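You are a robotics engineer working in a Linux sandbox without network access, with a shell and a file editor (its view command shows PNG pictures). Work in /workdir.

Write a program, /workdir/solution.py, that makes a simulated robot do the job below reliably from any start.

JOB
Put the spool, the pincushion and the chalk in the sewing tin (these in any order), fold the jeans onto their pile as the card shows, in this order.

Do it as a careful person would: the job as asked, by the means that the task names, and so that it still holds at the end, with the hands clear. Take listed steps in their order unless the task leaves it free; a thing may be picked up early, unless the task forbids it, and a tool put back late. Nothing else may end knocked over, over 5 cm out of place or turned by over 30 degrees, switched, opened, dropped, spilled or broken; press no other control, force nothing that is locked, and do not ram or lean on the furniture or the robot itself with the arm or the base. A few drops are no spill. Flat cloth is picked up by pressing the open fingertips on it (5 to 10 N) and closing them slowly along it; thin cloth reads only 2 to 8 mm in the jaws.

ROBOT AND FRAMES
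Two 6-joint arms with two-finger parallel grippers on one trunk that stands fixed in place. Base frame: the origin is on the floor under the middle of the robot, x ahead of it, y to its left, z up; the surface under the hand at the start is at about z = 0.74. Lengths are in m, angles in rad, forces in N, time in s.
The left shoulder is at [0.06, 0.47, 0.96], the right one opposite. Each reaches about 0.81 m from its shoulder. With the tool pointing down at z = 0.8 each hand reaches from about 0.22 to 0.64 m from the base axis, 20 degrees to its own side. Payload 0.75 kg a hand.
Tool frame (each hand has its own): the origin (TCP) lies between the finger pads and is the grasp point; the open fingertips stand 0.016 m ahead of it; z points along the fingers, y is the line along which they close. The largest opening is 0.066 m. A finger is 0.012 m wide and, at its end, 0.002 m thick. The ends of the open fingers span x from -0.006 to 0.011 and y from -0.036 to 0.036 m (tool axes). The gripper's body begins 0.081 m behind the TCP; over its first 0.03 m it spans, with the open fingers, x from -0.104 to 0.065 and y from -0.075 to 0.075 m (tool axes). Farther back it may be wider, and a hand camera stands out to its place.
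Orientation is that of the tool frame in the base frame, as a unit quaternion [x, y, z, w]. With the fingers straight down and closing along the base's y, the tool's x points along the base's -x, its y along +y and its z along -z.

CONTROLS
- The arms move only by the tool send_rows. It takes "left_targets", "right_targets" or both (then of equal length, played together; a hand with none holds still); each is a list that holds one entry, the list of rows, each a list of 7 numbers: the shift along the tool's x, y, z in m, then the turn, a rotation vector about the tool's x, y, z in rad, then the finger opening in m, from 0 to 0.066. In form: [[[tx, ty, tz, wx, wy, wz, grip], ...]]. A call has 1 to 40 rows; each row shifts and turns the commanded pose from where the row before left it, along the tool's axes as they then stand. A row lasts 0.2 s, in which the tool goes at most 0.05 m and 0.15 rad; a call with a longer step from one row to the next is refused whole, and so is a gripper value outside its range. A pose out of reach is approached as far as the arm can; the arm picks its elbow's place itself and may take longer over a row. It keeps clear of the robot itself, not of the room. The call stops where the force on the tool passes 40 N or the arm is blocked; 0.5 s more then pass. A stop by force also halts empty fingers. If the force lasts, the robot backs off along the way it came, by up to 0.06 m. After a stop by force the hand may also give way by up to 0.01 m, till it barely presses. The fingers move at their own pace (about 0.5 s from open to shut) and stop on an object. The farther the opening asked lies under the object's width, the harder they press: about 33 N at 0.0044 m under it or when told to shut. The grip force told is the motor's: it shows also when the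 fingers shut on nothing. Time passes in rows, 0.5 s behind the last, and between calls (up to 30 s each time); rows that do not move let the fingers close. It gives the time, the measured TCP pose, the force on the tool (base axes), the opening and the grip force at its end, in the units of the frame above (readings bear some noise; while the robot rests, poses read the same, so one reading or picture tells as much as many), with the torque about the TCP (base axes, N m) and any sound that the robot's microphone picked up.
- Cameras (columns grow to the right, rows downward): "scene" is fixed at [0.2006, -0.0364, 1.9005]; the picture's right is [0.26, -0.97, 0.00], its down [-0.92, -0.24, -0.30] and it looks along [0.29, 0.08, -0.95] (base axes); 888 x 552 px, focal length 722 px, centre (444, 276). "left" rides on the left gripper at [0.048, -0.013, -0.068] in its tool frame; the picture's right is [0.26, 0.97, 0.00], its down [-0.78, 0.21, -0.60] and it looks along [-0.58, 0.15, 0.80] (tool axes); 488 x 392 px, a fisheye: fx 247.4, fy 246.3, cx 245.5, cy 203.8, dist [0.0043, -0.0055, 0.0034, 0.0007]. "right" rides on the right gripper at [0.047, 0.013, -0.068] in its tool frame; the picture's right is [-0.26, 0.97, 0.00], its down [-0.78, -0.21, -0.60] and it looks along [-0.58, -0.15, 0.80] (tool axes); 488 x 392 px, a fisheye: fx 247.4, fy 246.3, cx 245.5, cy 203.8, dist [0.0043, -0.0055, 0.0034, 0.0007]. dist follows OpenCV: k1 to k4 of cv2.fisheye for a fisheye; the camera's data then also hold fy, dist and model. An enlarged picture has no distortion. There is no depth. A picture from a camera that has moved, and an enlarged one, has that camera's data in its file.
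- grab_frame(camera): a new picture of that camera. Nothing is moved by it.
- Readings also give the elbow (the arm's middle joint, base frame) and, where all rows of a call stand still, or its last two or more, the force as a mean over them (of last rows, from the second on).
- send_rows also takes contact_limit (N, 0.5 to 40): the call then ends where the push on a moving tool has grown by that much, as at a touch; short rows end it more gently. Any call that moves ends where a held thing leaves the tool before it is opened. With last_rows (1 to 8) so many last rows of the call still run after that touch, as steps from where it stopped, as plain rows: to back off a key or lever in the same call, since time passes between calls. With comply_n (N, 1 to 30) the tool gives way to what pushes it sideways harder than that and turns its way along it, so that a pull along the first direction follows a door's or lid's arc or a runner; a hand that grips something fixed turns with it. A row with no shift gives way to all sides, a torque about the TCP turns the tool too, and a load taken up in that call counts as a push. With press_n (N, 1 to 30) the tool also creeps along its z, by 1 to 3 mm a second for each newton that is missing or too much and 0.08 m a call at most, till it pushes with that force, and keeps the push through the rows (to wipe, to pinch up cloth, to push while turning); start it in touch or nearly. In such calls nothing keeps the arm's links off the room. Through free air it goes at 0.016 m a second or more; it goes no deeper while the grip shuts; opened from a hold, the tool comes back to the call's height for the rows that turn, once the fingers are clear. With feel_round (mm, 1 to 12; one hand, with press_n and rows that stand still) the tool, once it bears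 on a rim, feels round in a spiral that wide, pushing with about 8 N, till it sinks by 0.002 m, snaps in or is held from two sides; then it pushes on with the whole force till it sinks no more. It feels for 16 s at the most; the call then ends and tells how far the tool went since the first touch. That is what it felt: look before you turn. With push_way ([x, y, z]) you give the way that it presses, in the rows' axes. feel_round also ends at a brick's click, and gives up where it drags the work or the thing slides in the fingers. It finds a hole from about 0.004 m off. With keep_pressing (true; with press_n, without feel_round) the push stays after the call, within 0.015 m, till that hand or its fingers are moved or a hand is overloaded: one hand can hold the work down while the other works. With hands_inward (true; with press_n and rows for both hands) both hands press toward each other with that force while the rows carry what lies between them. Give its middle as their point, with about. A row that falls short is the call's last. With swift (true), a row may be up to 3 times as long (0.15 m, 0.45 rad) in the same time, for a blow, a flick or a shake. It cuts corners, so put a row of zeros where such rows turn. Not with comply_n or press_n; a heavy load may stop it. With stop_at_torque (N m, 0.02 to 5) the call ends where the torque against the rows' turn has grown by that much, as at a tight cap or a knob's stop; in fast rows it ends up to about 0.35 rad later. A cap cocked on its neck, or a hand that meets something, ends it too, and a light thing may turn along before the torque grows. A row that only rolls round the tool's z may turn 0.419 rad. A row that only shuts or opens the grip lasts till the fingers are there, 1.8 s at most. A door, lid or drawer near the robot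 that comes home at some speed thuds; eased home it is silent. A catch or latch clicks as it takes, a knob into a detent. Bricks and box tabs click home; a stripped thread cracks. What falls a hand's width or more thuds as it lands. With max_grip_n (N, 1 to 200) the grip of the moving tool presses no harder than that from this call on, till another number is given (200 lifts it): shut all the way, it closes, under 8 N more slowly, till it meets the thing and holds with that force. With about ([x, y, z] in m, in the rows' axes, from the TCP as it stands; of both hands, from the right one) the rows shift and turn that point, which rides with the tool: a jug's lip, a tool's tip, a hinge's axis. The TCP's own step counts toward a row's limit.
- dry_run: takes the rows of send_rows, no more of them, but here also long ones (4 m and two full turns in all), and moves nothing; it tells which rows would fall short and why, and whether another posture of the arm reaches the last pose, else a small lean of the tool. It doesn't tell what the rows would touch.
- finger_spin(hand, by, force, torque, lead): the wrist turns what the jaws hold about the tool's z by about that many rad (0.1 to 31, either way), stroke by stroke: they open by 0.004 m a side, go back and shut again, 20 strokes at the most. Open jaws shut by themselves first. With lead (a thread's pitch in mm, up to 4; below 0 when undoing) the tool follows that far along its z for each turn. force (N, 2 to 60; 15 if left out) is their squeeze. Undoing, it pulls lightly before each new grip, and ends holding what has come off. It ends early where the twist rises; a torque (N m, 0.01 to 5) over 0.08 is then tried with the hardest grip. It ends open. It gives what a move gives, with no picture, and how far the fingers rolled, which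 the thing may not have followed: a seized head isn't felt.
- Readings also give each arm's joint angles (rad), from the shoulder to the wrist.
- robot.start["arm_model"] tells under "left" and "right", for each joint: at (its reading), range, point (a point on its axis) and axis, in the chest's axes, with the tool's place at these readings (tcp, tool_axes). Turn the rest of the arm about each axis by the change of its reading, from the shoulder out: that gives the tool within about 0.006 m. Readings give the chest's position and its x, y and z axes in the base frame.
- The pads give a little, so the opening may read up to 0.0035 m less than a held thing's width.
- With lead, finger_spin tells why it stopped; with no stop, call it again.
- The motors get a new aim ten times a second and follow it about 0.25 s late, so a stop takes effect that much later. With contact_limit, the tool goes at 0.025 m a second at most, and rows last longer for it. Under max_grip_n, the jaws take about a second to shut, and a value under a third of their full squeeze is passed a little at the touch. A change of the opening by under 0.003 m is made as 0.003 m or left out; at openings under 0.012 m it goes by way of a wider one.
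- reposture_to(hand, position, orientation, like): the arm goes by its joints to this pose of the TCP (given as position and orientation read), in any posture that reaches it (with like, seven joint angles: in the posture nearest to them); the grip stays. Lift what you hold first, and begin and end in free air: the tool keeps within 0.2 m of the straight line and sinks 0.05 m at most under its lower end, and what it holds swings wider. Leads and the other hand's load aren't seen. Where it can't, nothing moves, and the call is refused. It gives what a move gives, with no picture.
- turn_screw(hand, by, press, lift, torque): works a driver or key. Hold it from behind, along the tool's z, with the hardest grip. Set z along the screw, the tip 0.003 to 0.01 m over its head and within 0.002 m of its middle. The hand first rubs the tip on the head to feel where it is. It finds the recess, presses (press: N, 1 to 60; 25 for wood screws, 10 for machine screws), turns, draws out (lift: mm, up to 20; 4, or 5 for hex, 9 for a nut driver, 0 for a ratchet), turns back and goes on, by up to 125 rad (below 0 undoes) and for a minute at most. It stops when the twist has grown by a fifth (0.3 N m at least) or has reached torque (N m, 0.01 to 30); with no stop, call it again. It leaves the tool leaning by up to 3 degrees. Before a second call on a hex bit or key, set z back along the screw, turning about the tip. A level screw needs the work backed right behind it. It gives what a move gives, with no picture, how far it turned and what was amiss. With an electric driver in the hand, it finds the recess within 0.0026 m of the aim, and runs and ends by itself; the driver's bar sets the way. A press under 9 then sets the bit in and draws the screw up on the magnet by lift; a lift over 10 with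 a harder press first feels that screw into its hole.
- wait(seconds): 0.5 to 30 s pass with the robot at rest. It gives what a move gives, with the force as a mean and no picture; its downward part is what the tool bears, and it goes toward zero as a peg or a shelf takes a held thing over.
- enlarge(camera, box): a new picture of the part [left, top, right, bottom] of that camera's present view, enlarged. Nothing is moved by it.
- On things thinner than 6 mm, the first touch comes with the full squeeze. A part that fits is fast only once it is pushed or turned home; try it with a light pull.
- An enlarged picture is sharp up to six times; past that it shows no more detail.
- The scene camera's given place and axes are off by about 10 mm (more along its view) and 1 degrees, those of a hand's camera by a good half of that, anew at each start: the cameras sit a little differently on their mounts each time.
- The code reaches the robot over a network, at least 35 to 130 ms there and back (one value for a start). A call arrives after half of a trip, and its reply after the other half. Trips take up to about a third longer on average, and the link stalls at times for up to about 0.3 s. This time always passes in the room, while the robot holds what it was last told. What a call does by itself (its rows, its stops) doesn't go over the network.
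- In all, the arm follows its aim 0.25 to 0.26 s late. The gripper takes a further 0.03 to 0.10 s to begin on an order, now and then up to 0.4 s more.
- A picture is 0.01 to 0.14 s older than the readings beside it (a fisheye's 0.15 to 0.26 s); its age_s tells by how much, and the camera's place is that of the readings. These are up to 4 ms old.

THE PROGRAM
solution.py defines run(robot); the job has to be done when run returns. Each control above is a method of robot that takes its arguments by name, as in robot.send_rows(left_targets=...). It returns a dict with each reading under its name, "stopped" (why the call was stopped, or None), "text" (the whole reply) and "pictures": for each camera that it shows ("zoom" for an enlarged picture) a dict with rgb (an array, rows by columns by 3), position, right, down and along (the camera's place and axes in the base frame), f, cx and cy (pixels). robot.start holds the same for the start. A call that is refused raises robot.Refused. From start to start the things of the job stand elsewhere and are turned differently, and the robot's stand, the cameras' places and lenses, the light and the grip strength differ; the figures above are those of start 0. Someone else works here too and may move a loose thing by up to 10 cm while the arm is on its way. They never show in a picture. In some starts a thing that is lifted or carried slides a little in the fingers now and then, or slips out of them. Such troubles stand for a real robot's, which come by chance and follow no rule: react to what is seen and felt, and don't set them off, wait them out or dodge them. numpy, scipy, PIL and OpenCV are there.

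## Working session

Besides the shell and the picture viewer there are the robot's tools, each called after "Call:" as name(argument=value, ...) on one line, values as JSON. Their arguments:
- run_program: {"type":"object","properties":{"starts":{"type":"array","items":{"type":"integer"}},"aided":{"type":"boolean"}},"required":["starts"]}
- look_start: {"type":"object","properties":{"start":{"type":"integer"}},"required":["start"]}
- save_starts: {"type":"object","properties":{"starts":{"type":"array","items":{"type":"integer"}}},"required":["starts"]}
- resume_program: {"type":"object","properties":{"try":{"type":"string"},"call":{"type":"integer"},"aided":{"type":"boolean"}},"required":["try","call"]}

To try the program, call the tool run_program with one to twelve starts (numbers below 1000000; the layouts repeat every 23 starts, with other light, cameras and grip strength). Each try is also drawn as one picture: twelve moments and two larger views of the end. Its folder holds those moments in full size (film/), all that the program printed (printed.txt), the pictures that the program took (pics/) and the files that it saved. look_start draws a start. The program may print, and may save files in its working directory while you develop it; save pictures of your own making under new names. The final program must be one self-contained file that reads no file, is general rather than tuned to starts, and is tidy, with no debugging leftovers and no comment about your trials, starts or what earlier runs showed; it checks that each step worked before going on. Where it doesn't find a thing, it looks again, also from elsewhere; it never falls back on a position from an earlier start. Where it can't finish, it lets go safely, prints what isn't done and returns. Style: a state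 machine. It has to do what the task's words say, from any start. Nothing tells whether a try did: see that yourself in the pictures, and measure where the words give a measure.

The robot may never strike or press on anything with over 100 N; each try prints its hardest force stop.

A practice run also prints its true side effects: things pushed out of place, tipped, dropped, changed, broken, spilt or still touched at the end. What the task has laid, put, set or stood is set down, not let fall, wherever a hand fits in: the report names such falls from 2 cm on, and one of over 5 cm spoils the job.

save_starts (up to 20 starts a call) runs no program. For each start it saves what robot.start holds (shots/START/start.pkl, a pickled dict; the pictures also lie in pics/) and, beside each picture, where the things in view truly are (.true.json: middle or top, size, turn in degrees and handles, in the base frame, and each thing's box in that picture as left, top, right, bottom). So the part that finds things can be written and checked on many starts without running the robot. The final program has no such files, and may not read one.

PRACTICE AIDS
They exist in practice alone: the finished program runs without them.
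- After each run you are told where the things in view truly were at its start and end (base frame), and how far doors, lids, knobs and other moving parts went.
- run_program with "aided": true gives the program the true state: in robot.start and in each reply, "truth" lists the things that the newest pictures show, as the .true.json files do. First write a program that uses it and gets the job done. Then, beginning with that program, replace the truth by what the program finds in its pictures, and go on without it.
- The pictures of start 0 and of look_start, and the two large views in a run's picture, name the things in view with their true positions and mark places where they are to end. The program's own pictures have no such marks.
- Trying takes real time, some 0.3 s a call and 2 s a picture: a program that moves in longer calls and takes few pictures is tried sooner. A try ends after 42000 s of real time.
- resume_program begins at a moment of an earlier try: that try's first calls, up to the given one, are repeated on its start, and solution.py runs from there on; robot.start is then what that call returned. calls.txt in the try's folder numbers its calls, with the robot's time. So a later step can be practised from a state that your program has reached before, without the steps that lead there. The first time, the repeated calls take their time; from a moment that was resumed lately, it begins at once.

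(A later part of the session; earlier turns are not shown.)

Call:
run_program(starts=[16,18,1,7,8,9,11,4,20,5,10,13], aided=true)

```text
start 16: the program ran to its end; ended at 112 s after 96 calls; force stops 0; side effects: none; picture: runs/011_start16/film.png
truly, at the start (base frame, m): spool middle [0.599, 0.433, 0.76], turned -69.0 degrees; sewing tin top [0.43, 0.47, 0.744], turned -90.0 degrees; pincushion middle [0.594, -0.345, 0.757], turned 110.0 degrees; chalk middle [0.65, 0.502, 0.75], turned -148.0 degrees; blue jeans middle [0.498, 0.049, 0.744], its own corners (two of the hem, then the upper outer ends) [[0.301, -0.265, 0.749], [0.676, -0.276, 0.749], [0.634, 0.37, 0.748], [0.383, 0.376, 0.751]], the middle of its top edge [0.507, 0.374, 0.742], 100% lying open; folded jeans middle [0.405, -0.405, 0.779], turned -78.0 degrees; sewing tin middle [0.43, 0.47, 0.757], turned -90.0 degrees; folded jeans middle [0.394, -0.403, 0.753], turned -81.0 degrees
truly, at the end (base frame, m): spool middle [0.599, 0.433, 0.76], turned -69.0 degrees; sewing tin top [0.43, 0.47, 0.744], turned -90.0 degrees; pincushion middle [0.594, -0.345, 0.757], turned 110.0 degrees; chalk middle [0.65, 0.502, 0.75], turned -148.0 degrees; blue jeans middle [0.4, -0.344, 0.792], its own corners (two of the hem, then the upper outer ends) [[0.433, -0.434, 0.84], [0.413, -0.448, 0.83], [0.242, -0.176, 0.771], [0.197, -0.231, 0.751]], the middle of its top edge [0.291, -0.152, 0.742], 33% lying open; sewing tin middle [0.43, 0.47, 0.757], turned -90.0 degrees; folded jeans middle [0.405, -0.405, 0.779], turned -78.0 degrees; folded jeans middle [0.394, -0.403, 0.753], turned -81.0 degrees; folding card middle [0.796, 0.126, 0.873], turned -92.0 degrees

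start 18: the program ran to its end; ended at 118 s after 96 calls; force stops 0; side effects: none; picture: runs/011_start18/film.png
truly, at the start (base frame, m): spool middle [0.613, 0.401, 0.76], turned 99.0 degrees; sewing tin top [0.43, 0.37, 0.744], turned -90.0 degrees; pincushion middle [0.723, -0.34, 0.757], turned -164.0 degrees; chalk middle [0.603, 0.325, 0.75], turned 178.0 degrees; blue jeans middle [0.434, -0.06, 0.744], its own corners (two of the hem, then the upper outer ends) [[0.249, -0.381, 0.749], [0.624, -0.378, 0.749], [0.559, 0.265, 0.748], [0.307, 0.263, 0.751]], the middle of its top edge [0.431, 0.265, 0.742], 100% lying open; sewing tin middle [0.43, 0.37, 0.757], turned -90.0 degrees; folded jeans middle [0.401, -0.532, 0.779], turned -106.0 degrees; folded jeans middle [0.398, -0.528, 0.753], turned -108.0 degrees
truly, at the end (base frame, m): spool middle [0.613, 0.401, 0.76], turned 99.0 degrees; sewing tin top [0.43, 0.37, 0.744], turned -90.0 degrees; pincushion middle [0.723, -0.34, 0.757], turned -164.0 degrees; chalk middle [0.603, 0.325, 0.75], turned 178.0 degrees; blue jeans middle [0.393, -0.542, 0.806], its own corners (two of the hem, then the upper outer ends) [[0.334, -0.575, 0.816], [0.303, -0.585, 0.811], [0.493, -0.58, 0.827], [0.48, -0.577, 0.834]], the middle of its top edge [0.51, -0.468, 0.809], 24% lying open; sewing tin middle [0.43, 0.37, 0.757], turned -90.0 degrees; folding card middle [0.799, 0.024, 0.873], turned -89.0 degrees

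start 1: the program ran to its end; ended at 107 s after 96 calls; force stops 0; side effects: none; picture: runs/011_start1/film.png
truly, at the start (base frame, m): spool middle [0.608, 0.542, 0.76], turned -22.0 degrees; sewing tin top [0.38, 0.42, 0.744], turned -90.0 degrees; pincushion middle [0.679, -0.387, 0.757], turned -131.0 degrees; chalk middle [0.628, 0.327, 0.75], turned -100.0 degrees; blue jeans middle [0.4, 0.003, 0.744], its own corners (two of the hem, then the upper outer ends) [[0.234, -0.328, 0.749], [0.609, -0.303, 0.749], [0.506, 0.335, 0.748], [0.255, 0.318, 0.751]], the middle of its top edge [0.379, 0.327, 0.742], 100% lying open; sewing tin middle [0.38, 0.42, 0.757], turned -90.0 degrees; folded jeans middle [0.418, -0.477, 0.779], turned -108.0 degrees; folded jeans middle [0.416, -0.472, 0.753], turned -111.0 degrees
truly, at the end (base frame, m): spool middle [0.608, 0.542, 0.76], turned -22.0 degrees; sewing tin top [0.38, 0.42, 0.744], turned -90.0 degrees; pincushion middle [0.679, -0.387, 0.757], turned -131.0 degrees; chalk middle [0.628, 0.327, 0.75], turned -100.0 degrees; blue jeans middle [0.424, -0.493, 0.807], its own corners (two of the hem, then the upper outer ends) [[0.375, -0.537, 0.82], [0.344, -0.543, 0.809], [0.523, -0.531, 0.829], [0.506, -0.536, 0.838]], the middle of its top edge [0.542, -0.427, 0.817], 23% lying open; sewing tin middle [0.38, 0.42, 0.757], turned -90.0 degrees; folding card middle [0.736, 0.027, 0.873], turned -83.0 degrees; folded jeans middle [0.418, -0.477, 0.779], turned -108.0 degrees; folded jeans middle [0.416, -0.472, 0.753], turned -111.0 degrees

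start 7: the program ran to its end; ended at 111 s after 97 calls; force stops 0; side effects: none; picture: runs/011_start7/film.png
truly, at the start (base frame, m): spool middle [0.6, 0.322, 0.76], turned -35.0 degrees; sewing tin top [0.38, 0.47, 0.744], turned -90.0 degrees; pincushion middle [0.559, -0.502, 0.757], turned -132.0 degrees; chalk middle [0.632, 0.473, 0.75], turned 89.0 degrees; blue jeans middle [0.392, 0.057, 0.744], its own corners (two of the hem, then the upper outer ends) [[0.185, -0.25, 0.749], [0.56, -0.273, 0.749], [0.539, 0.373, 0.748], [0.288, 0.388, 0.751]], the middle of its top edge [0.412, 0.382, 0.742], 100% lying open; sewing tin middle [0.38, 0.47, 0.757], turned -90.0 degrees
truly, at the end (base frame, m): spool middle [0.612, 0.32, 0.76], turned -34.0 degrees; sewing tin top [0.38, 0.47, 0.744], turned -90.0 degrees; pincushion middle [0.559, -0.502, 0.757], turned -132.0 degrees; chalk middle [0.632, 0.473, 0.75], turned 89.0 degrees; blue jeans middle [0.366, -0.393, 0.807], its own corners (two of the hem, then the upper outer ends) [[0.341, -0.46, 0.825], [0.302, -0.442, 0.815], [0.471, -0.398, 0.822], [0.47, -0.405, 0.834]], the middle of its top edge [0.455, -0.288, 0.811], 24% lying open; sewing tin middle [0.38, 0.47, 0.757], turned -90.0 degrees; folding card middle [0.721, -0.061, 0.873], turned -93.0 degrees; folded jeans middle [0.374, -0.386, 0.779], turned -87.0 degrees; folded jeans middle [0.366, -0.377, 0.753], turned -90.0 degrees

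start 8: the program ran to its end; ended at 109 s after 96 calls; force stops 1, the hardest at 50 N; side effects: none; picture: runs/011_start8/film.png
truly, at the start (base frame, m): spool middle [0.601, 0.606, 0.76], turned 103.0 degrees; sewing tin top [0.38, 0.52, 0.744], turned -90.0 degrees; pincushion middle [0.585, -0.31, 0.757], turned -64.0 degrees; chalk middle [0.613, 0.358, 0.75], turned -7.0 degrees; blue jeans middle [0.42, 0.097, 0.744], its own corners (two of the hem, then the upper outer ends) [[0.232, -0.223, 0.749], [0.608, -0.223, 0.749], [0.548, 0.421, 0.748], [0.296, 0.421, 0.751]], the middle of its top edge [0.42, 0.422, 0.742], 100% lying open; folded jeans middle [0.388, -0.385, 0.779], turned -83.0 degrees; folded jeans middle [0.377, -0.378, 0.753], turned -85.0 degrees; sewing tin middle [0.38, 0.52, 0.757], turned -90.0 degrees
truly, at the end (base frame, m): spool middle [0.601, 0.606, 0.76], turned 103.0 degrees; sewing tin top [0.392, 0.551, 0.744], turned -97.0 degrees; pincushion middle [0.585, -0.31, 0.757], turned -64.0 degrees; chalk middle [0.613, 0.358, 0.75], turned -7.0 degrees; blue jeans middle [0.367, -0.33, 0.794], its own corners (two of the hem, then the upper outer ends) [[0.36, -0.404, 0.849], [0.341, -0.392, 0.832], [0.201, -0.163, 0.769], [0.175, -0.19, 0.747]], the middle of its top edge [0.287, -0.13, 0.743], 31% lying open; sewing tin middle [0.392, 0.551, 0.757], turned -97.0 degrees; folded jeans middle [0.388, -0.385, 0.779], turned -83.0 degrees; folding card middle [0.754, -0.04, 0.873], turned -97.0 degrees; folded jeans middle [0.377, -0.378, 0.753], turned -85.0 degrees

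start 9: the program ran to its end; ended at 112 s after 97 calls; force stops 0; side effects: none; picture: runs/011_start9/film.png
truly, at the start (base frame, m): spool middle [0.719, 0.279, 0.76], turned 6.0 degrees; sewing tin top [0.454, 0.423, 0.744], turned 174.0 degrees; pincushion middle [0.664, -0.418, 0.757], turned 123.0 degrees; chalk middle [0.587, 0.427, 0.75], turned 76.0 degrees; blue jeans middle [0.402, -0.038, 0.744], its own corners (two of the hem, then the upper outer ends) [[0.201, -0.349, 0.749], [0.576, -0.365, 0.749], [0.543, 0.281, 0.748], [0.292, 0.291, 0.751]], the middle of its top edge [0.415, 0.287, 0.742], 100% lying open; folded jeans middle [0.388, -0.543, 0.779], turned -70.0 degrees; folded jeans middle [0.377, -0.541, 0.753], turned -73.0 degrees; sewing tin middle [0.454, 0.423, 0.757], turned 174.0 degrees
truly, at the end (base frame, m): spool middle [0.719, 0.279, 0.76], turned 6.0 degrees; sewing tin top [0.454, 0.423, 0.744], turned 174.0 degrees; pincushion middle [0.664, -0.418, 0.757], turned 123.0 degrees; chalk middle [0.587, 0.427, 0.75], turned 76.0 degrees; blue jeans middle [0.401, -0.548, 0.806], its own corners (two of the hem, then the upper outer ends) [[0.394, -0.628, 0.817], [0.365, -0.625, 0.807], [0.505, -0.527, 0.831], [0.494, -0.518, 0.838]], the middle of its top edge [0.453, -0.421, 0.803], 24% lying open; sewing tin middle [0.454, 0.423, 0.757], turned 174.0 degrees; folding card middle [0.744, -0.005, 0.873], turned -99.0 degrees

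start 11: the program ran to its end; ended at 114 s after 96 calls; force stops 0; side effects: none; picture: runs/011_start11/film.png
truly, at the start (base frame, m): spool middle [0.573, 0.455, 0.76], turned 19.0 degrees; sewing tin top [0.43, 0.47, 0.744], turned -90.0 degrees; pincushion middle [0.682, -0.431, 0.757], turned -155.0 degrees; chalk middle [0.638, 0.543, 0.75], turned 66.0 degrees; blue jeans middle [0.485, 0.055, 0.744], its own corners (two of the hem, then the upper outer ends) [[0.274, -0.249, 0.749], [0.648, -0.278, 0.749], [0.636, 0.369, 0.748], [0.386, 0.387, 0.751]], the middle of its top edge [0.509, 0.379, 0.742], 100% lying open; sewing tin middle [0.43, 0.47, 0.757], turned -90.0 degrees
truly, at the end (base frame, m): spool middle [0.573, 0.455, 0.76], turned 19.0 degrees; sewing tin top [0.43, 0.47, 0.744], turned -90.0 degrees; pincushion middle [0.682, -0.431, 0.757], turned -155.0 degrees; chalk middle [0.638, 0.543, 0.75], turned 66.0 degrees; blue jeans middle [0.392, -0.372, 0.791], its own corners (two of the hem, then the upper outer ends) [[0.379, -0.45, 0.83], [0.353, -0.437, 0.828], [0.241, -0.178, 0.769], [0.212, -0.204, 0.747]], the middle of its top edge [0.325, -0.152, 0.745], 35% lying open; sewing tin middle [0.43, 0.47, 0.757], turned -90.0 degrees; folded jeans middle [0.406, -0.429, 0.779], turned -100.0 degrees; folded jeans middle [0.403, -0.426, 0.753], turned -103.0 degrees; folding card middle [0.799, 0.079, 0.873], turned -98.0 degrees

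start 4: the program ran to its end; ended at 114 s after 96 calls; force stops 0; side effects: none; picture: runs/011_start4/film.png
truly, at the start (base frame, m): spool middle [0.655, 0.477, 0.76], turned 40.0 degrees; sewing tin top [0.43, 0.37, 0.744], turned -90.0 degrees; pincushion middle [0.642, -0.464, 0.757], turned 20.0 degrees; chalk middle [0.621, 0.296, 0.75], turned -97.0 degrees; blue jeans middle [0.469, -0.036, 0.744], its own corners (two of the hem, then the upper outer ends) [[0.271, -0.349, 0.749], [0.646, -0.361, 0.749], [0.603, 0.284, 0.747], [0.356, 0.292, 0.751]], the middle of its top edge [0.479, 0.289, 0.742], 100% lying open; sewing tin middle [0.43, 0.37, 0.757], turned -90.0 degrees
truly, at the end (base frame, m): spool middle [0.655, 0.477, 0.76], turned 40.0 degrees; sewing tin top [0.43, 0.371, 0.744], turned -90.0 degrees; pincushion middle [0.642, -0.464, 0.757], turned 20.0 degrees; chalk middle [0.63, 0.294, 0.75], turned -83.0 degrees; blue jeans middle [0.432, -0.52, 0.806], its own corners (two of the hem, then the upper outer ends) [[0.371, -0.568, 0.815], [0.348, -0.568, 0.808], [0.54, -0.546, 0.824], [0.531, -0.546, 0.834]], the middle of its top edge [0.545, -0.433, 0.808], 23% lying open; sewing tin middle [0.43, 0.371, 0.757], turned -90.0 degrees; folding card middle [0.783, 0.04, 0.873], turned -93.0 degrees

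start 20: the program ran to its end; ended at 112 s after 96 calls; force stops 0; side effects: none; picture: runs/011_start20/film.png
truly, at the start (base frame, m): spool middle [0.65, 0.4, 0.76], turned -61.0 degrees; sewing tin top [0.43, 0.37, 0.744], turned -90.0 degrees; pincushion middle [0.662, -0.43, 0.757], turned 62.0 degrees; chalk middle [0.573, 0.491, 0.75], turned -93.0 degrees; blue jeans middle [0.452, -0.028, 0.744], its own corners (two of the hem, then the upper outer ends) [[0.269, -0.35, 0.749], [0.644, -0.345, 0.749], [0.575, 0.298, 0.748], [0.324, 0.294, 0.751]], the middle of its top edge [0.447, 0.297, 0.742], 100% lying open; sewing tin middle [0.43, 0.37, 0.757], turned -90.0 degrees
truly, at the end (base frame, m): spool middle [0.65, 0.4, 0.76], turned -61.0 degrees; sewing tin top [0.435, 0.38, 0.744], turned -95.0 degrees; pincushion middle [0.662, -0.43, 0.757], turned 62.0 degrees; chalk middle [0.573, 0.491, 0.75], turned -93.0 degrees; blue jeans middle [0.422, -0.512, 0.806], its own corners (two of the hem, then the upper outer ends) [[0.391, -0.566, 0.818], [0.373, -0.588, 0.808], [0.529, -0.495, 0.829], [0.516, -0.495, 0.833]], the middle of its top edge [0.487, -0.388, 0.806], 24% lying open; sewing tin middle [0.435, 0.38, 0.757], turned -95.0 degrees; folding card middle [0.795, -0.135, 0.873], turned -83.0 degrees; folded jeans middle [0.423, -0.502, 0.779], turned -78.0 degrees; folded jeans middle [0.413, -0.499, 0.753], turned -81.0 degrees

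start 5: the program ran to its end; ended at 111 s after 96 calls; force stops 0; side effects: none; picture: runs/011_start5/film.png
truly, at the start (base frame, m): spool middle [0.558, 0.435, 0.76], turned -76.0 degrees; sewing tin top [0.43, 0.47, 0.744], turned -90.0 degrees; pincushion middle [0.716, -0.302, 0.757], turned 96.0 degrees; chalk middle [0.651, 0.449, 0.75], turned 43.0 degrees; blue jeans middle [0.443, 0.038, 0.744], its own corners (two of the hem, then the upper outer ends) [[0.253, -0.28, 0.749], [0.628, -0.283, 0.749], [0.573, 0.361, 0.748], [0.321, 0.363, 0.751]], the middle of its top edge [0.445, 0.363, 0.742], 100% lying open; sewing tin middle [0.43, 0.47, 0.757], turned -90.0 degrees
truly, at the end (base frame, m): spool middle [0.558, 0.435, 0.76], turned -76.0 degrees; sewing tin top [0.43, 0.47, 0.744], turned -90.0 degrees; pincushion middle [0.716, -0.302, 0.757], turned 96.0 degrees; chalk middle [0.651, 0.449, 0.75], turned 43.0 degrees; blue jeans middle [0.395, -0.435, 0.806], its own corners (two of the hem, then the upper outer ends) [[0.353, -0.492, 0.814], [0.341, -0.503, 0.814], [0.499, -0.421, 0.827], [0.488, -0.434, 0.831]], the middle of its top edge [0.466, -0.32, 0.814], 23% lying open; sewing tin middle [0.43, 0.47, 0.757], turned -90.0 degrees; folded jeans middle [0.398, -0.424, 0.779], turned -80.0 degrees; folded jeans middle [0.388, -0.42, 0.753], turned -82.0 degrees; folding card middle [0.763, 0.153, 0.873], turned -92.0 degrees

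start 10: the program ran to its end; ended at 106 s after 96 calls; force stops 0; side effects: none; picture: runs/011_start10/film.png
truly, at the start (base frame, m): spool middle [0.425, 0.601, 0.76], turned -69.0 degrees; sewing tin top [0.38, 0.47, 0.744], turned -90.0 degrees; pincushion middle [0.619, -0.334, 0.757], turned 68.0 degrees; chalk middle [0.562, 0.452, 0.75], turned -102.0 degrees; blue jeans middle [0.42, 0.047, 0.744], its own corners (two of the hem, then the upper outer ends) [[0.232, -0.273, 0.749], [0.608, -0.273, 0.749], [0.547, 0.371, 0.748], [0.296, 0.371, 0.751]], the middle of its top edge [0.42, 0.372, 0.742], 100% lying open; sewing tin middle [0.38, 0.47, 0.757], turned -90.0 degrees; folded jeans middle [0.39, -0.453, 0.779], turned -90.0 degrees; folded jeans middle [0.387, -0.444, 0.753], turned -93.0 degrees
truly, at the end (base frame, m): spool middle [0.425, 0.601, 0.76], turned -69.0 degrees; sewing tin top [0.381, 0.471, 0.744], turned -91.0 degrees; pincushion middle [0.619, -0.334, 0.757], turned 68.0 degrees; chalk middle [0.562, 0.452, 0.75], turned -102.0 degrees; blue jeans middle [0.366, -0.399, 0.792], its own corners (two of the hem, then the upper outer ends) [[0.368, -0.484, 0.834], [0.348, -0.49, 0.843], [0.208, -0.214, 0.755], [0.185, -0.236, 0.748]], the middle of its top edge [0.301, -0.187, 0.745], 33% lying open; sewing tin middle [0.381, 0.471, 0.757], turned -91.0 degrees; folding card middle [0.76, 0.051, 0.873], turned -97.0 degrees; folded jeans middle [0.39, -0.453, 0.779], turned -90.0 degrees; folded jeans middle [0.387, -0.444, 0.753], turned -93.0 degrees

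start 13: the program ran to its end; ended at 110 s after 96 calls; force stops 0; side effects: none; picture: runs/011_start13/film.png
truly, at the start (base frame, m): spool middle [0.712, 0.314, 0.76], turned 145.0 degrees; sewing tin top [0.43, 0.42, 0.744], turned -90.0 degrees; pincushion middle [0.582, -0.417, 0.757], turned -112.0 degrees; chalk middle [0.626, 0.365, 0.75], turned -20.0 degrees; blue jeans middle [0.428, -0.002, 0.744], its own corners (two of the hem, then the upper outer ends) [[0.249, -0.327, 0.749], [0.624, -0.316, 0.749], [0.546, 0.326, 0.748], [0.295, 0.318, 0.751]], the middle of its top edge [0.419, 0.323, 0.742], 100% lying open; folded jeans middle [0.395, -0.502, 0.779], turned -79.0 degrees; folded jeans middle [0.384, -0.498, 0.753], turned -82.0 degrees; sewing tin middle [0.43, 0.42, 0.757], turned -90.0 degrees
truly, at the end (base frame, m): spool middle [0.712, 0.314, 0.76], turned 145.0 degrees; sewing tin top [0.43, 0.42, 0.744], turned -90.0 degrees; pincushion middle [0.582, -0.417, 0.757], turned -112.0 degrees; chalk middle [0.626, 0.365, 0.75], turned -20.0 degrees; blue jeans middle [0.405, -0.507, 0.806], its own corners (two of the hem, then the upper outer ends) [[0.397, -0.559, 0.818], [0.358, -0.58, 0.805], [0.512, -0.487, 0.824], [0.505, -0.502, 0.834]], the middle of its top edge [0.476, -0.39, 0.817], 23% lying open; sewing tin middle [0.43, 0.42, 0.757], turned -90.0 degrees; folding card middle [0.797, -0.02, 0.873], turned -93.0 degrees; folded jeans middle [0.395, -0.502, 0.779], turned -79.0 degrees
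```

```bash
cd /workdir && cat > tmp/sum.py <<'E'
import sys,re,ast,numpy as np
run=sys.argv[1]; starts=sys.argv[2].split(',')
for tag in sys.argv[3:]:
    print('--',tag)
    for s in starts:
        L=open(f'/workdir/runs/{run}_start{s}/log.txt').read().split('\n')
        out=[]
        for l in L:
            if re.search(tag,l):
                l=re.sub(r't=[\d./]+ ','',l); l=re.sub(r'np.float64|array|JEANS','',l); l=re.sub(r'\s+',' ',l).replace(', ',','); out.append(l.strip())
        print(s.rjust(3),' | '.join(out)[:330])
E
S=16,18,1,7,8,9,11,4,20,5,10,13; python3 tmp/sum.py 011 $S '^\(' '^Lapex +JE|shift' '^legs' '^Hlift +JE|^hemfold' '^Wlift +JE|^bundle +JE'; grep -h '!' runs/011_start*/log.txt | cut -c1-200 | sort | uniq -c
```

```text
-- ^\(
 16 (1,8,10,0.042,14,8,0.04,22,12,0.045,0)
 18 (0,8,10,0.042,22,8,0.04,30,10,0.045,15)
  1 (1,8,12,0.036,22,10,0.046,38,10,0.042,15)
  7 (0,14,8,0.04,14,10,0.046,30,10,0.045,0)
  8 (1,14,8,0.034,30,8,0.04,22,10,0.05,15)
  9 (0,20,8,0.04,22,8,0.034,38,8,0.042,0)
 11 (1,8,10,0.042,14,8,0.04,22,12,0.045,0)
  4 (0,8,10,0.042,22,8,0.04,30,10,0.045,15)
 20 (1,8,12,0.036,22,10,0.046,38,10,0.042,15)
  5 (0,14,8,0.04,14,10,0.046,30,10,0.045,0)
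 10 (1,14,8,0.034,30,8,0.04,22,10,0.05,15)
 13 (0,20,8,0.04,22,8,0.034,38,8,0.042,0)
-- ^Lapex +JE|shift
 16 Lapex [[-187,3,9],[9,41,121],[39,614,127],[-115,646,11],[9,644,10],[-50,323,31]] top 0.878 open 0.76 | shift left 0.0068 held [0.1286 0.546 ] aim [-0.1178 0.549 ] | shift right -0.0009 held [0.168 0.0297] aim [-0.1789 0.0267]
 18 Lapex [[-195,0,9],[8,5,136],[15,622,130],[-115,643,11],[9,640,8],[-51,316,34]] top 0.883 open 0.71 | shift left 0.0049 held [0.1278 0.5435] aim [-0.1188 0.5465] | shift right -0.0006 held [0.1657 0.0284] aim [-0.1762 0.0254]
  1 Lapex [[-188,-3,9],[16,5,135],[22,625,114],[-116,641,11],[7,640,3],[-45,315,32]] top 0.883 open 0.7 | shift left 0.0031 held [0.1286 0.5431] aim [-0.1216 0.5461] | shift right -0.0008 held [0.1619 0.0254] aim [-0.1727 0.0224]
  7 Lapex [[-202,23,9],[60,3,119],[74,636,90],[-58,649,11],[64,638,2],[-12,323,30]] top 0.865 open 0.67 | shift left 0.0035 held [0.1255 0.5447] aim [-0.0646 0.5477] | shift right -0.0472 held [0.1611 0.0298] aim [-0.1467 0.028 ]
  8 Lapex [[-189,-1,9],[6,16,123],[6,631,113],[-126,643,11],[-2,644,3],[-50,320,29]] top 0.874 open 0.75 | shift left -0.0003 held [0.129 0.5443] aim [-0.1253 0.5473] | shift right 0.0002 held [0.1606 0.0253] aim [-0.1704 0.0223]
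  9 Lapex [[-197,18,9],[54,6,120],[61,634,106],[-57,647,11],[67,636,2],[-14,322,32]] top 0.867 open 0.74 | shift left 0.0099 held [0.1254 0.5423] aim [-0.0686 0.5453] | shift right -0.0427 held [0.1608 0.0272] aim [-0.1564 0.0249]
 11 Lapex [[-187,3,9],[4,27,137],[51,604,126],[-111,646,11],[11,642,13],[-47,321,33]] top 0.885 open 0.76 | shift left 0.0051 held [0.1251 0.5465] aim [-0.116 0.5495] | shift right -0.0004 held [0.165 0.0311] aim [-0.1754 0.0281]
  4 Lapex [[-193,2,9],[3,22,129],[7,622,127],[-119,645,11],[4,642,9],[-53,319,32]] top 0.879 open 0.75 | shift left 0.0059 held [0.1333 0.5394] aim [-0.1234 0.5424] | shift right -0.0007 held [0.1616 0.0275] aim [-0.1723 0.0245]
 20 Lapex [[-193,-6,9],[5,11,132],[23,618,126],[-113,636,11],[10,633,6],[-48,311,33]] top 0.884 open 0.76 | shift left 0.004 held [0.1254 0.5447] aim [-0.1174 0.5477] | shift right -0.0014 held [0.162 0.0262] aim [-0.1734 0.0232]
  5 Lapex [[-192,-3,9],[3,18,136],[12,625,115],[-118,640,11],[6,638,3],[-48,315,34]] top 0.887 open 0.75 | shift left 0.0002 held [0.1298 0.5441] aim [-0.1255 0.5471] | shift right -0.0015 held [0.1639 0.028 ] aim [-0.1753 0.025 ]
 10 Lapex [[-193,1,9],[5,19,141],[16,632,125],[-122,643,11],[1,644,6],[-53,320,36]] top 0.888 open 0.76 | shift left 0.0006 held [0.1258 0.5434] aim [-0.1212 0.5464] | shift right 0.0002 held [0.1646 0.0285] aim [-0.1743 0.0255]
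 13 Lapex [[-190,1,9],[12,18,134],[10,630,119],[-129,645,11],[-5,646,5],[-51,321,34]] top 0.882 open 0.73 | shift left 0.0021 held [0.1277 0.5423] aim [-0.1216 0.5453] | shift right -0.0005 held [0.1608 0.027 ] aim [-0.1712 0.024 ]
-- ^legs
 16 legs [[-188,3,7],[-192,19,30],[-127,639,23],[-116,646,8],[-2,645,19],[-107,322,7]] top 0.77 open 0.53
 18 legs [[-196,1,7],[-205,2,20],[-125,639,21],[-115,642,8],[-2,638,19],[-110,318,7]] top 0.768 open 0.54
  1 legs [[-190,-3,7],[-186,3,28],[-113,639,27],[-117,641,9],[4,638,12],[-105,317,7]] top 0.77 open 0.52
  7 legs [[-203,21,8],[-169,6,20],[-57,635,27],[-54,648,9],[61,630,18],[-75,321,7]] top 0.774 open 0.56
  8 legs [[-190,-1,7],[-184,8,24],[-117,645,27],[-126,643,9],[-4,644,8],[-108,322,7]] top 0.768 open 0.52
  9 legs [[-198,18,8],[-178,10,21],[-78,640,18],[-57,648,8],[49,635,22],[-79,322,7]] top 0.767 open 0.52
 11 legs [[-188,3,6],[-201,6,14],[-128,635,21],[-110,644,8],[-3,640,23],[-107,319,7]] top 0.769 open 0.53
  4 legs [[-194,1,6],[-202,7,22],[-120,634,28],[-118,643,9],[-1,638,18],[-109,318,7]] top 0.771 open 0.52
 20 legs [[-194,-6,7],[-198,2,20],[-127,635,21],[-114,637,7],[-2,634,18],[-110,314,7]] top 0.766 open 0.54
  5 legs [[-193,-3,7],[-200,8,23],[-116,636,26],[-118,640,8],[2,637,14],[-110,316,7]] top 0.771 open 0.53
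 10 legs [[-194,1,7],[-199,8,24],[-136,641,21],[-123,644,7],[-11,643,19],[-115,321,7]] top 0.767 open 0.54
 13 legs [[-191,1,8],[-182,9,27],[-121,641,30],[-129,645,9],[-7,645,11],[-111,322,8]] top 0.77 open 0.52
-- ^Hlift +JE|^hemfold
 16 Hlift [[-168,72,127],[-196,88,131],[-127,639,23],[-116,646,8],[-2,644,20],[-108,331,23]] top 0.89 open 0.47 | hemfold [[-163,329,33],[-176,342,13],[-127,639,23],[-116,646,8],[-2,644,20],[-105,366,10]] top 0.775 open 0.41
 18 Hlift [[-173,69,129],[-184,65,141],[-126,624,21],[-116,628,8],[-3,622,21],[-115,314,22]] top 0.889 open 0.46 | hemfold [[-158,325,31],[-174,346,26],[-126,624,21],[-116,628,8],[-3,622,21],[-111,352,10]] top 0.774 open 0.4
  1 Hlift [[-173,65,132],[-189,74,141],[-114,631,27],[-119,633,9],[1,632,14],[-106,319,23]] top 0.891 open 0.46 | hemfold [[-160,331,33],[-168,347,20],[-115,631,26],[-119,633,8],[1,632,14],[-103,358,10]] top 0.776 open 0.4
  7 Hlift [[-189,93,131],[-156,97,152],[-59,624,27],[-57,637,9],[58,617,20],[-77,320,23]] top 0.892 open 0.49 | hemfold [[-141,336,27],[-105,362,21],[-59,624,27],[-57,637,9],[58,617,20],[-68,357,10]] top 0.775 open 0.42
  8 Hlift [[-176,62,126],[-184,76,140],[-119,639,28],[-127,639,9],[-5,639,11],[-109,326,22]] top 0.888 open 0.47 | hemfold [[-156,368,33],[-160,378,19],[-116,652,27],[-124,651,9],[-2,650,9],[-104,382,10]] top 0.777 open 0.39
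  9 Hlift [[-161,65,105],[-177,99,137],[-78,640,18],[-57,648,8],[49,635,22],[-79,330,19]] top 0.88 open 0.48 | hemfold [[-138,340,35],[-124,357,18],[-78,640,18],[-57,648,8],[49,635,22],[-72,368,10]] top 0.78 open 0.4
 11 Hlift [[-169,75,127],[-186,75,139],[-128,630,20],[-111,639,8],[-4,634,25],[-109,323,22]] top 0.892 open 0.47 | hemfold [[-160,332,30],[-167,359,20],[-129,630,20],[-111,639,8],[-4,634,25],[-104,363,10]] top 0.773 open 0.41
  4 Hlift [[-176,73,130],[-195,77,145],[-121,625,28],[-118,635,9],[-3,628,20],[-112,319,23]] top 0.897 open 0.46 | hemfold [[-164,329,31],[-171,351,20],[-121,626,28],[-118,635,9],[-3,628,20],[-108,357,10]] top 0.774 open 0.4
 20 Hlift [[-183,65,138],[-198,76,145],[-127,624,21],[-116,625,7],[-3,622,19],[-112,312,23]] top 0.89 open 0.48 | hemfold [[-164,323,29],[-171,338,17],[-127,624,21],[-116,625,7],[-3,622,19],[-109,350,10]] top 0.773 open 0.41
  5 Hlift [[-181,76,132],[-202,85,136],[-116,633,26],[-119,637,9],[0,634,16],[-111,322,22]] top 0.885 open 0.47 | hemfold [[-151,336,30],[-167,349,18],[-116,634,26],[-119,637,9],[0,634,17],[-105,361,10]] top 0.773 open 0.4
 10 Hlift [[-185,74,126],[-199,76,134],[-137,636,22],[-124,639,8],[-13,638,21],[-116,324,21]] top 0.884 open 0.48 | hemfold [[-166,337,27],[-175,357,20],[-137,636,22],[-124,639,8],[-13,638,21],[-113,364,10]] top 0.772 open 0.41
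 13 Hlift [[-155,63,117],[-188,89,140],[-121,640,30],[-129,645,9],[-8,645,12],[-110,330,21]] top 0.888 open 0.47 | hemfold [[-162,335,32],[-168,354,16],[-121,640,30],[-129,645,9],[-8,644,12],[-108,368,10]] top 0.776 open 0.4
-- ^Wlift +JE|^bundle +JE
 16 Wlift [[-158,342,33],[-173,356,13],[-104,560,170],[-137,625,88],[-68,566,171],[-104,368,31]] top 0.942 open 0.33 | bundle [[-160,304,26],[-173,321,9],[-113,223,25],[-181,307,20],[-93,218,35],[-106,287,17]] top 0.805 open 0.25
 18 Wlift [[-139,431,31],[-156,452,25],[-125,597,199],[-101,626,177],[-30,631,186],[-94,443,37]] top 0.944 open 0.31 | bundle [[-135,423,24],[-153,448,21],[-107,262,36],[-100,277,47],[7,270,25],[-89,371,15]] top 0.794 open 0.24
  1 Wlift [[-154,343,32],[-162,359,20],[-111,513,205],[-104,533,187],[-16,536,194],[-99,349,41]] top 0.951 open 0.3 | bundle [[-154,324,31],[-162,352,19],[-123,174,33],[-128,191,46],[-17,172,27],[-100,280,15]] top 0.793 open 0.24
  7 Wlift [[-141,336,26],[-105,362,21],[-74,479,201],[-60,497,192],[27,489,198],[-72,336,39]] top 0.946 open 0.3 | bundle [[-136,314,35],[-106,353,22],[-114,172,32],[-117,180,47],[-4,160,25],[-80,273,15]] top 0.794 open 0.24
  8 Wlift [[-156,368,33],[-160,378,20],[-109,491,173],[-184,528,90],[-87,500,167],[-109,365,29]] top 0.935 open 0.29 | bundle [[-163,352,26],[-166,370,13],[-123,248,37],[-190,347,17],[-105,257,41],[-113,320,17]] top 0.805 open 0.24
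  9 Wlift [[-120,413,35],[-107,431,18],[-77,585,200],[-53,595,191],[36,597,197],[-57,423,40]] top 0.947 open 0.29 | bundle [[-119,390,37],[-106,425,17],[-98,248,36],[-81,253,46],[21,236,14],[-61,350,15]] top 0.793 open 0.24
 11 Wlift [[-161,334,29],[-167,360,20],[-110,530,182],[-147,598,86],[-79,537,168],[-109,351,31]] top 0.944 open 0.33 | bundle [[-161,320,29],[-166,337,27],[-123,203,37],[-183,319,24],[-99,226,43],[-112,292,18]] top 0.832 open 0.24
  4 Wlift [[-147,434,31],[-155,455,19],[-119,601,201],[-98,632,178],[-30,640,185],[-93,447,38]] top 0.945 open 0.31 | bundle [[-146,431,24],[-155,452,17],[-102,265,34],[-100,281,51],[11,275,25],[-90,377,15]] top 0.799 open 0.24
 20 Wlift [[-153,392,29],[-160,406,17],[-120,548,205],[-96,581,181],[-24,591,183],[-100,400,38]] top 0.946 open 0.32 | bundle [[-151,376,30],[-161,405,17],[-115,224,38],[-106,239,47],[1,233,20],[-99,334,15]] top 0.796 open 0.24
  5 Wlift [[-151,336,30],[-167,349,18],[-118,502,199],[-110,518,185],[-19,518,192],[-107,341,39]] top 0.944 open 0.29 | bundle [[-153,335,23],[-168,344,23],[-122,172,33],[-127,186,46],[-13,177,25],[-108,278,15]] top 0.791 open 0.24
 10 Wlift [[-166,336,27],[-175,357,20],[-138,493,189],[-182,551,77],[-92,517,160],[-116,349,28]] top 0.93 open 0.32 | bundle [[-163,310,29],[-175,323,30],[-127,202,31],[-192,332,39],[-101,246,39],[-116,292,15]] top 0.809 open 0.25
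 13 Wlift [[-154,389,32],[-160,409,15],[-121,569,200],[-119,594,180],[-27,602,186],[-100,406,39]] top 0.944 open 0.3 | bundle [[-145,350,33],[-155,399,15],[-115,221,32],[-124,237,49],[-12,223,30],[-96,328,15]] top 0.795 open 0.23
     23       ! None ['stops so far: 1, the hardest at 50 N']
      1       ! stopped in row 8 (left hand): the force on the tool passed its limit at 50 N (the readings are from after the stop); the commanded pose is now the mea ['stops so far: 1, the hardest at 50 N', 
```

```bash
cd /workdir && python3 tmp/see.py 4 480 011/16,18,1,7,8,9,11,4,20,5,10,13:bundle
```

```text
(no output)
```

View /workdir/tmp/t.png

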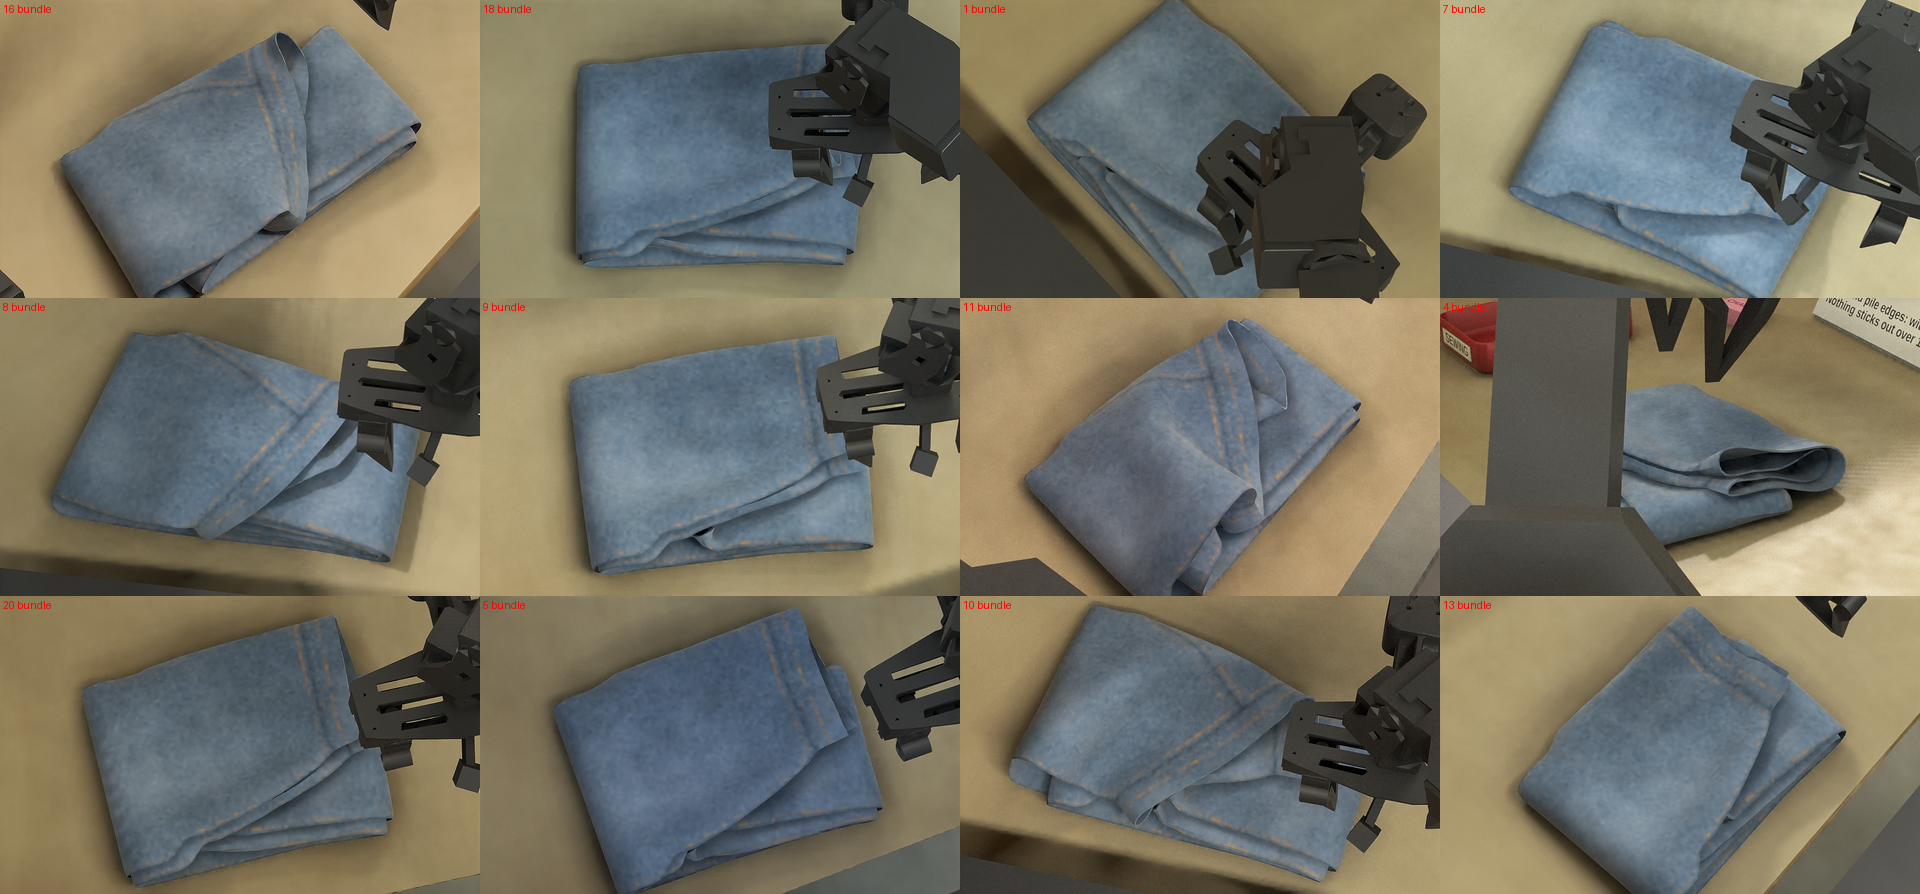

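```bash
cd /workdir && python3 - <<'E'
for s in (16,11,8,10,18,4,1,20,7,5,9,13):
    L=open(f'runs/011_start{s}/log.txt').read().split('\n'); i=[k for k,l in enumerate(L) if l.startswith('hemfold')][0]
    import re
    print(s,re.sub(r'\s+',' ',' | '.join([L[i-1].split('found')[1]]+[re.sub(r't=[\d./]+ l|z=\[[^]]*\]','',l) for l in L[i+1:i+5] if l.startswith(('near','press','pinch'))])))
E
python3 tmp/sum.py 011 18,1,7,9,4,20,5,13 '^bundle box|^bundleB|held in' '^Bdown|^final|^   aim \[ ?0\.0[5-9]'
```

```text
16  [0.4443 0.3703] 88.7 0.128 | near [0.4404 0.3539 0.7479] F=[0.4, -1.0, 1.9] w=0.0513 g=0.0 | press [0.441 0.3538 0.7461] F=[-4.4, 1.4, 18.1] w=0.051 g=0.0 | pinch [0.4442 0.337 0.7446] F=[-2.4, 5.1, 10.9] w=0.0112 g=30.3
11  [0.4356 0.3757] 84.9 0.132 | near [0.432 0.3603 0.749 ] F=[0.3, -1.9, 7.3] w=0.0508 g=0.1 | press [0.4318 0.3573 0.7457] F=[-0.8, -2.0, 8.7] w=0.0506 g=0.1 | pinch [0.4327 0.3422 0.7428] F=[1.5, 3.0, 10.1] w=0.011 g=30.6
8  [0.3639 0.4319] 89.5 0.128 | near [0.3608 0.4173 0.769 ] F=[2.5, -0.3, -3.6] w=0.0554 g=0.0 | press [0.3655 0.4121 0.7652] F=[0.4, 1.1, 2.1] w=0.0583 g=0.1
10  [0.3504 0.3669] 90.2 0.128 | near [0.3475 0.349 0.7608] F=[-9.7, -2.6, 28.6] w=0.0556 g=0.1 | press [0.3463 0.3501 0.7605] F=[-3.6, -5.7, 10.8] w=0.0564 g=0.0 | pinch [0.3511 0.3296 0.7458] F=[-1.7, 1.9, 10.9] w=0.0042 g=32.7
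18  [0.3629 0.2493] 90.1 0.128 | near [0.3645 0.2348 0.7505] F=[1.5, -0.3, 2.4] w=0.054 g=0.0 | press [0.365 0.2355 0.7496] F=[-1.9, 3.3, 12.1] w=0.0537 g=0.1 | pinch [0.3678 0.2102 0.7477] F=[-3.3, 6.4, 11.2] w=0.0052 g=26.6
4  [0.431 0.276] 84.2 0.124 | near [0.4263 0.2549 0.7567] F=[-2.5, -2.1, 14.4] w=0.0529 g=0.1 | press [0.4255 0.2543 0.7558] F=[-1.5, -3.9, 8.0] w=0.0532 g=0.0 | pinch [0.4282 0.2388 0.7446] F=[-4.7, 5.4, 10.8] w=0.0088 g=7.0
1  [0.3156 0.3166] 94.2 0.126 | near [0.3146 0.2998 0.7519] F=[-0.4, 0.2, 2.7] w=0.06 g=0.1 | press [0.3151 0.2994 0.7498] F=[-2.3, 2.2, 12.2] w=0.0597 g=0.2 | pinch [0.3189 0.2654 0.7447] F=[-3.2, 2.9, 13.9] w=0.0061 g=26.0
20  [0.3735 0.2938] 90.6 0.128 | near [0.3742 0.2687 0.7625] F=[-3.6, -1.7, 21.2] w=0.0582 g=0.2 | press [0.3727 0.2771 0.7568] F=[0.1, -1.3, 9.0] w=0.0595 g=0.1 | pinch [0.3775 0.2473 0.7455] F=[-0.4, 3.1, 11.2] w=0.0043 g=32.0
7  [0.424 0.3601] 76.7 0.124 | near [0.4172 0.3449 0.7488] F=[1.6, -0.1, 2.6] w=0.058 g=0.0 | press [0.4178 0.3454 0.7443] F=[-6.0, 3.3, 20.8] w=0.0575 g=0.0 | pinch [0.4163 0.3251 0.7418] F=[2.3, 3.6, 8.8] w=0.011 g=31.7
5  [0.3804 0.3641] 89.0 0.126 | near [0.3769 0.348 0.7448] F=[1.5, 0.2, 4.2] w=0.058 g=0.1 | press [0.3779 0.3488 0.7449] F=[-0.9, 1.4, 13.8] w=0.0575 g=0.1 | pinch [0.3788 0.3235 0.7427] F=[-3.6, 4.8, 10.2] w=0.0108 g=30.7
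9  [0.4088 0.2869] 80.9 0.132 | near [0.4073 0.2735 0.7481] F=[0.7, 1.6, 4.2] w=0.0473 g=0.2 | press [0.4079 0.2734 0.7484] F=[-2.1, 2.7, 12.7] w=0.0469 g=0.0 | pinch [0.4088 0.2544 0.7461] F=[-0.4, 3.4, 10.3] w=0.0054 g=24.2
13  [0.3693 0.3181] 89.5 0.126 | near [0.3682 0.3067 0.7511] F=[0.9, -1.6, 6.8] w=0.0466 g=0.0 | press [0.3679 0.3041 0.7483] F=[-0.2, -0.9, 9.0] w=0.0463 g=0.0 | pinch [0.37 0.2862 0.7456] F=[-2.3, 3.5, 9.9] w=0.0063 g=24.8
-- ^bundle box|^bundleB|held in
 18 bundle box [-0.08 0.3751] 1.1938959330224463 [0.2392 0.1802] | bundleB [[-49,-54,24],[-74,-71,21],[113,-29,36],[97,-22,47],[107,84,25],[4,-9,15]] top 0.794 open 0.24 | held in bundle [ 0.0807 -0.0076]
  1 bundle box [-0.0918 0.2841] -4.776974580069123 [0.2392 0.1749] | bundleB [[-34,-65,31],[-62,-75,19],[112,-22,33],[96,-28,46],[106,84,27],[5,-8,15]] top 0.793 open 0.24 | held in bundle [ 0.0802 -0.0066]
  7 bundle box [-0.073 0.2765] -6.905281896406763 [0.24 0.18] | bundleB [[-29,-67,35],[-72,-42,22],[109,-28,32],[102,-32,47],[108,83,25],[4,-7,15]] top 0.794 open 0.24 | held in bundle [ 0.0779 -0.0054]
  9 bundle box [-0.0512 0.3565] -7.8064302956761935 [0.2408 0.1803] | bundleB [[-24,-72,37],[-61,-63,17],[113,-32,36],[106,-16,46],[109,88,14],[7,-9,15]] top 0.793 open 0.24 | held in bundle [ 0.0798 -0.0065]
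  4 bundle box [-0.076 0.3788] 0.8415521682340028 [0.2394 0.1814] | bundleB [[-53,-69,24],[-75,-77,17],[113,-28,34],[97,-25,51],[105,86,25],[2,-14,15]] top 0.799 open 0.24 | held in bundle [ 0.0783 -0.0067]
 20 bundle box [-0.0915 0.3451] 1.0527947609971307 [0.238 0.184] | bundleB [[-32,-58,30],[-61,-68,17],[121,-25,38],[105,-17,47],[114,90,20],[11,-7,15]] top 0.796 open 0.24 | held in bundle [ 0.0777 -0.0033]
  5 bundle box [-0.0999 0.2848] 0.5310346103458699 [0.2455 0.1839] | bundleB [[-51,-52,23],[-60,-67,23],[113,-23,33],[99,-28,46],[109,86,25],[7,-8,15]] top 0.791 open 0.24 | held in bundle [ 0.0807 -0.0057]
 13 bundle box [-0.0844 0.3306] -2.9459951055278566 [0.2416 0.174 ] | bundleB [[-17,-62,33],[-65,-74,15],[111,-25,32],[96,-35,49],[104,78,30],[3,-12,15]] top 0.795 open 0.23 | held in bundle [ 0.082 -0.0069]
-- ^Bdown|^final|^   aim \[ ?0\.0[5-9]
 18 Bdown r [ 0.0851 -0.0011 0.8204] z=[-0.26 0.07 -0.96] F=[-8.7,1.4,0.3] w=0.0123 g=22.3 | aim [ 0.0887 -0.0076] | final box [-0.001 0. ] [0.246 0.192] | final [[-53,-60,76],[-80,-78,71],[102,-21,87],[88,-21,94],[87,92,69],[-5,-12,66]] top 0.836 open 0.24
  1 Bdown r [ 0.0858 -0.0017 0.8154] z=[-0.26 0.07 -0.96] F=[-9.5,2.6,3.9] w=0.0136 g=30.2 | aim [ 0.0882 -0.0066] | final box [-0.002 0. ] [0.248 0.192] | final [[-22,-70,80],[-50,-86,69],[117,-19,89],[102,-29,98],[102,86,77],[11,-13,67]] top 0.843 open 0.23
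  7 Bdown r [ 0.08 -0.0036 0.8142] z=[-0.02 -0.01 -1. ] F=[-9.4,-1.3,5.1] w=0.0117 g=22.0 | aim [ 0.0859 -0.0054] | final box [-0.009 -0.008] [0.254 0.204] | final [[-37,-72,85],[-75,-52,75],[96,-17,82],[95,-24,94],[86,94,71],[-8,-7,67]] top 0.84 open 0.24
  9 Bdown r [0.0839 0.0002 0.8162] z=[-0.01 -0. -1. ] F=[-7.3,1.2,2.0] w=0.0133 g=28.9 | aim [ 0.0878 -0.0065] | final box [-0.001 -0.002] [0.25 0.192] | final [[-23,-82,77],[-50,-69,67],[115,-25,91],[108,-13,98],[103,92,63],[11,-9,66]] top 0.841 open 0.24
  4 Bdown r [ 0.0814 -0.0039 0.8153] z=[-0.27 0.04 -0.96] F=[-10.1,2.3,1.8] w=0.0131 g=24.0 | aim [ 0.0863 -0.0067] | final box [-0.005 -0.002] [0.246 0.192] | final [[-53,-68,75],[-76,-73,68],[109,-15,84],[100,-16,94],[92,97,68],[-2,-10,66]] top 0.839 open 0.23
 20 Bdown r [0.0802 0.0064 0.8154] z=[-0.26 -0.05 -0.96] F=[-10.2,-0.6,2.6] w=0.0135 g=26.1 | aim [ 0.0857 -0.0033] | final box [-0.002 0.0049] [0.248 0.1983] | final [[-45,-56,78],[-67,-74,68],[105,-15,89],[92,-12,93],[86,98,66],[-3,-10,66]] top 0.838 open 0.24
  5 Bdown r [0.0819 0.0004 0.8138] z=[-0.02 -0. -1. ] F=[-9.0,0.0,5.8] w=0.0126 g=26.2 | aim [ 0.0887 -0.0057] | final box [-0.004 0.002] [0.252 0.192] | final [[-56,-59,74],[-70,-68,74],[100,-15,87],[87,-25,91],[85,91,74],[-5,-10,66]] top 0.836 open 0.23
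 13 Bdown r [ 0.086 -0.0024 0.816 ] z=[-0.02 -0. -1. ] F=[-10.3,0.8,5.2] w=0.0122 g=24.4 | aim [ 0.09 -0.0069] | final box [-0.003 -0.0068] [0.246 0.1944] | final [[-9,-56,78],[-51,-70,65],[118,-8,84],[108,-21,94],[101,94,77],[9,-7,66]] top 0.84 open 0.23
```

```bash
cd /workdir && python3 tmp/see.py 4 400 011/16,11,8,10,18,4,1,20,7,5,9,13:Wpinch && cp tmp/t.png tmp/t2.png && python3 tmp/see.py 4 460 011/18,1,7,9,4,20,5,13:finalz
```

```text
(no output)
```

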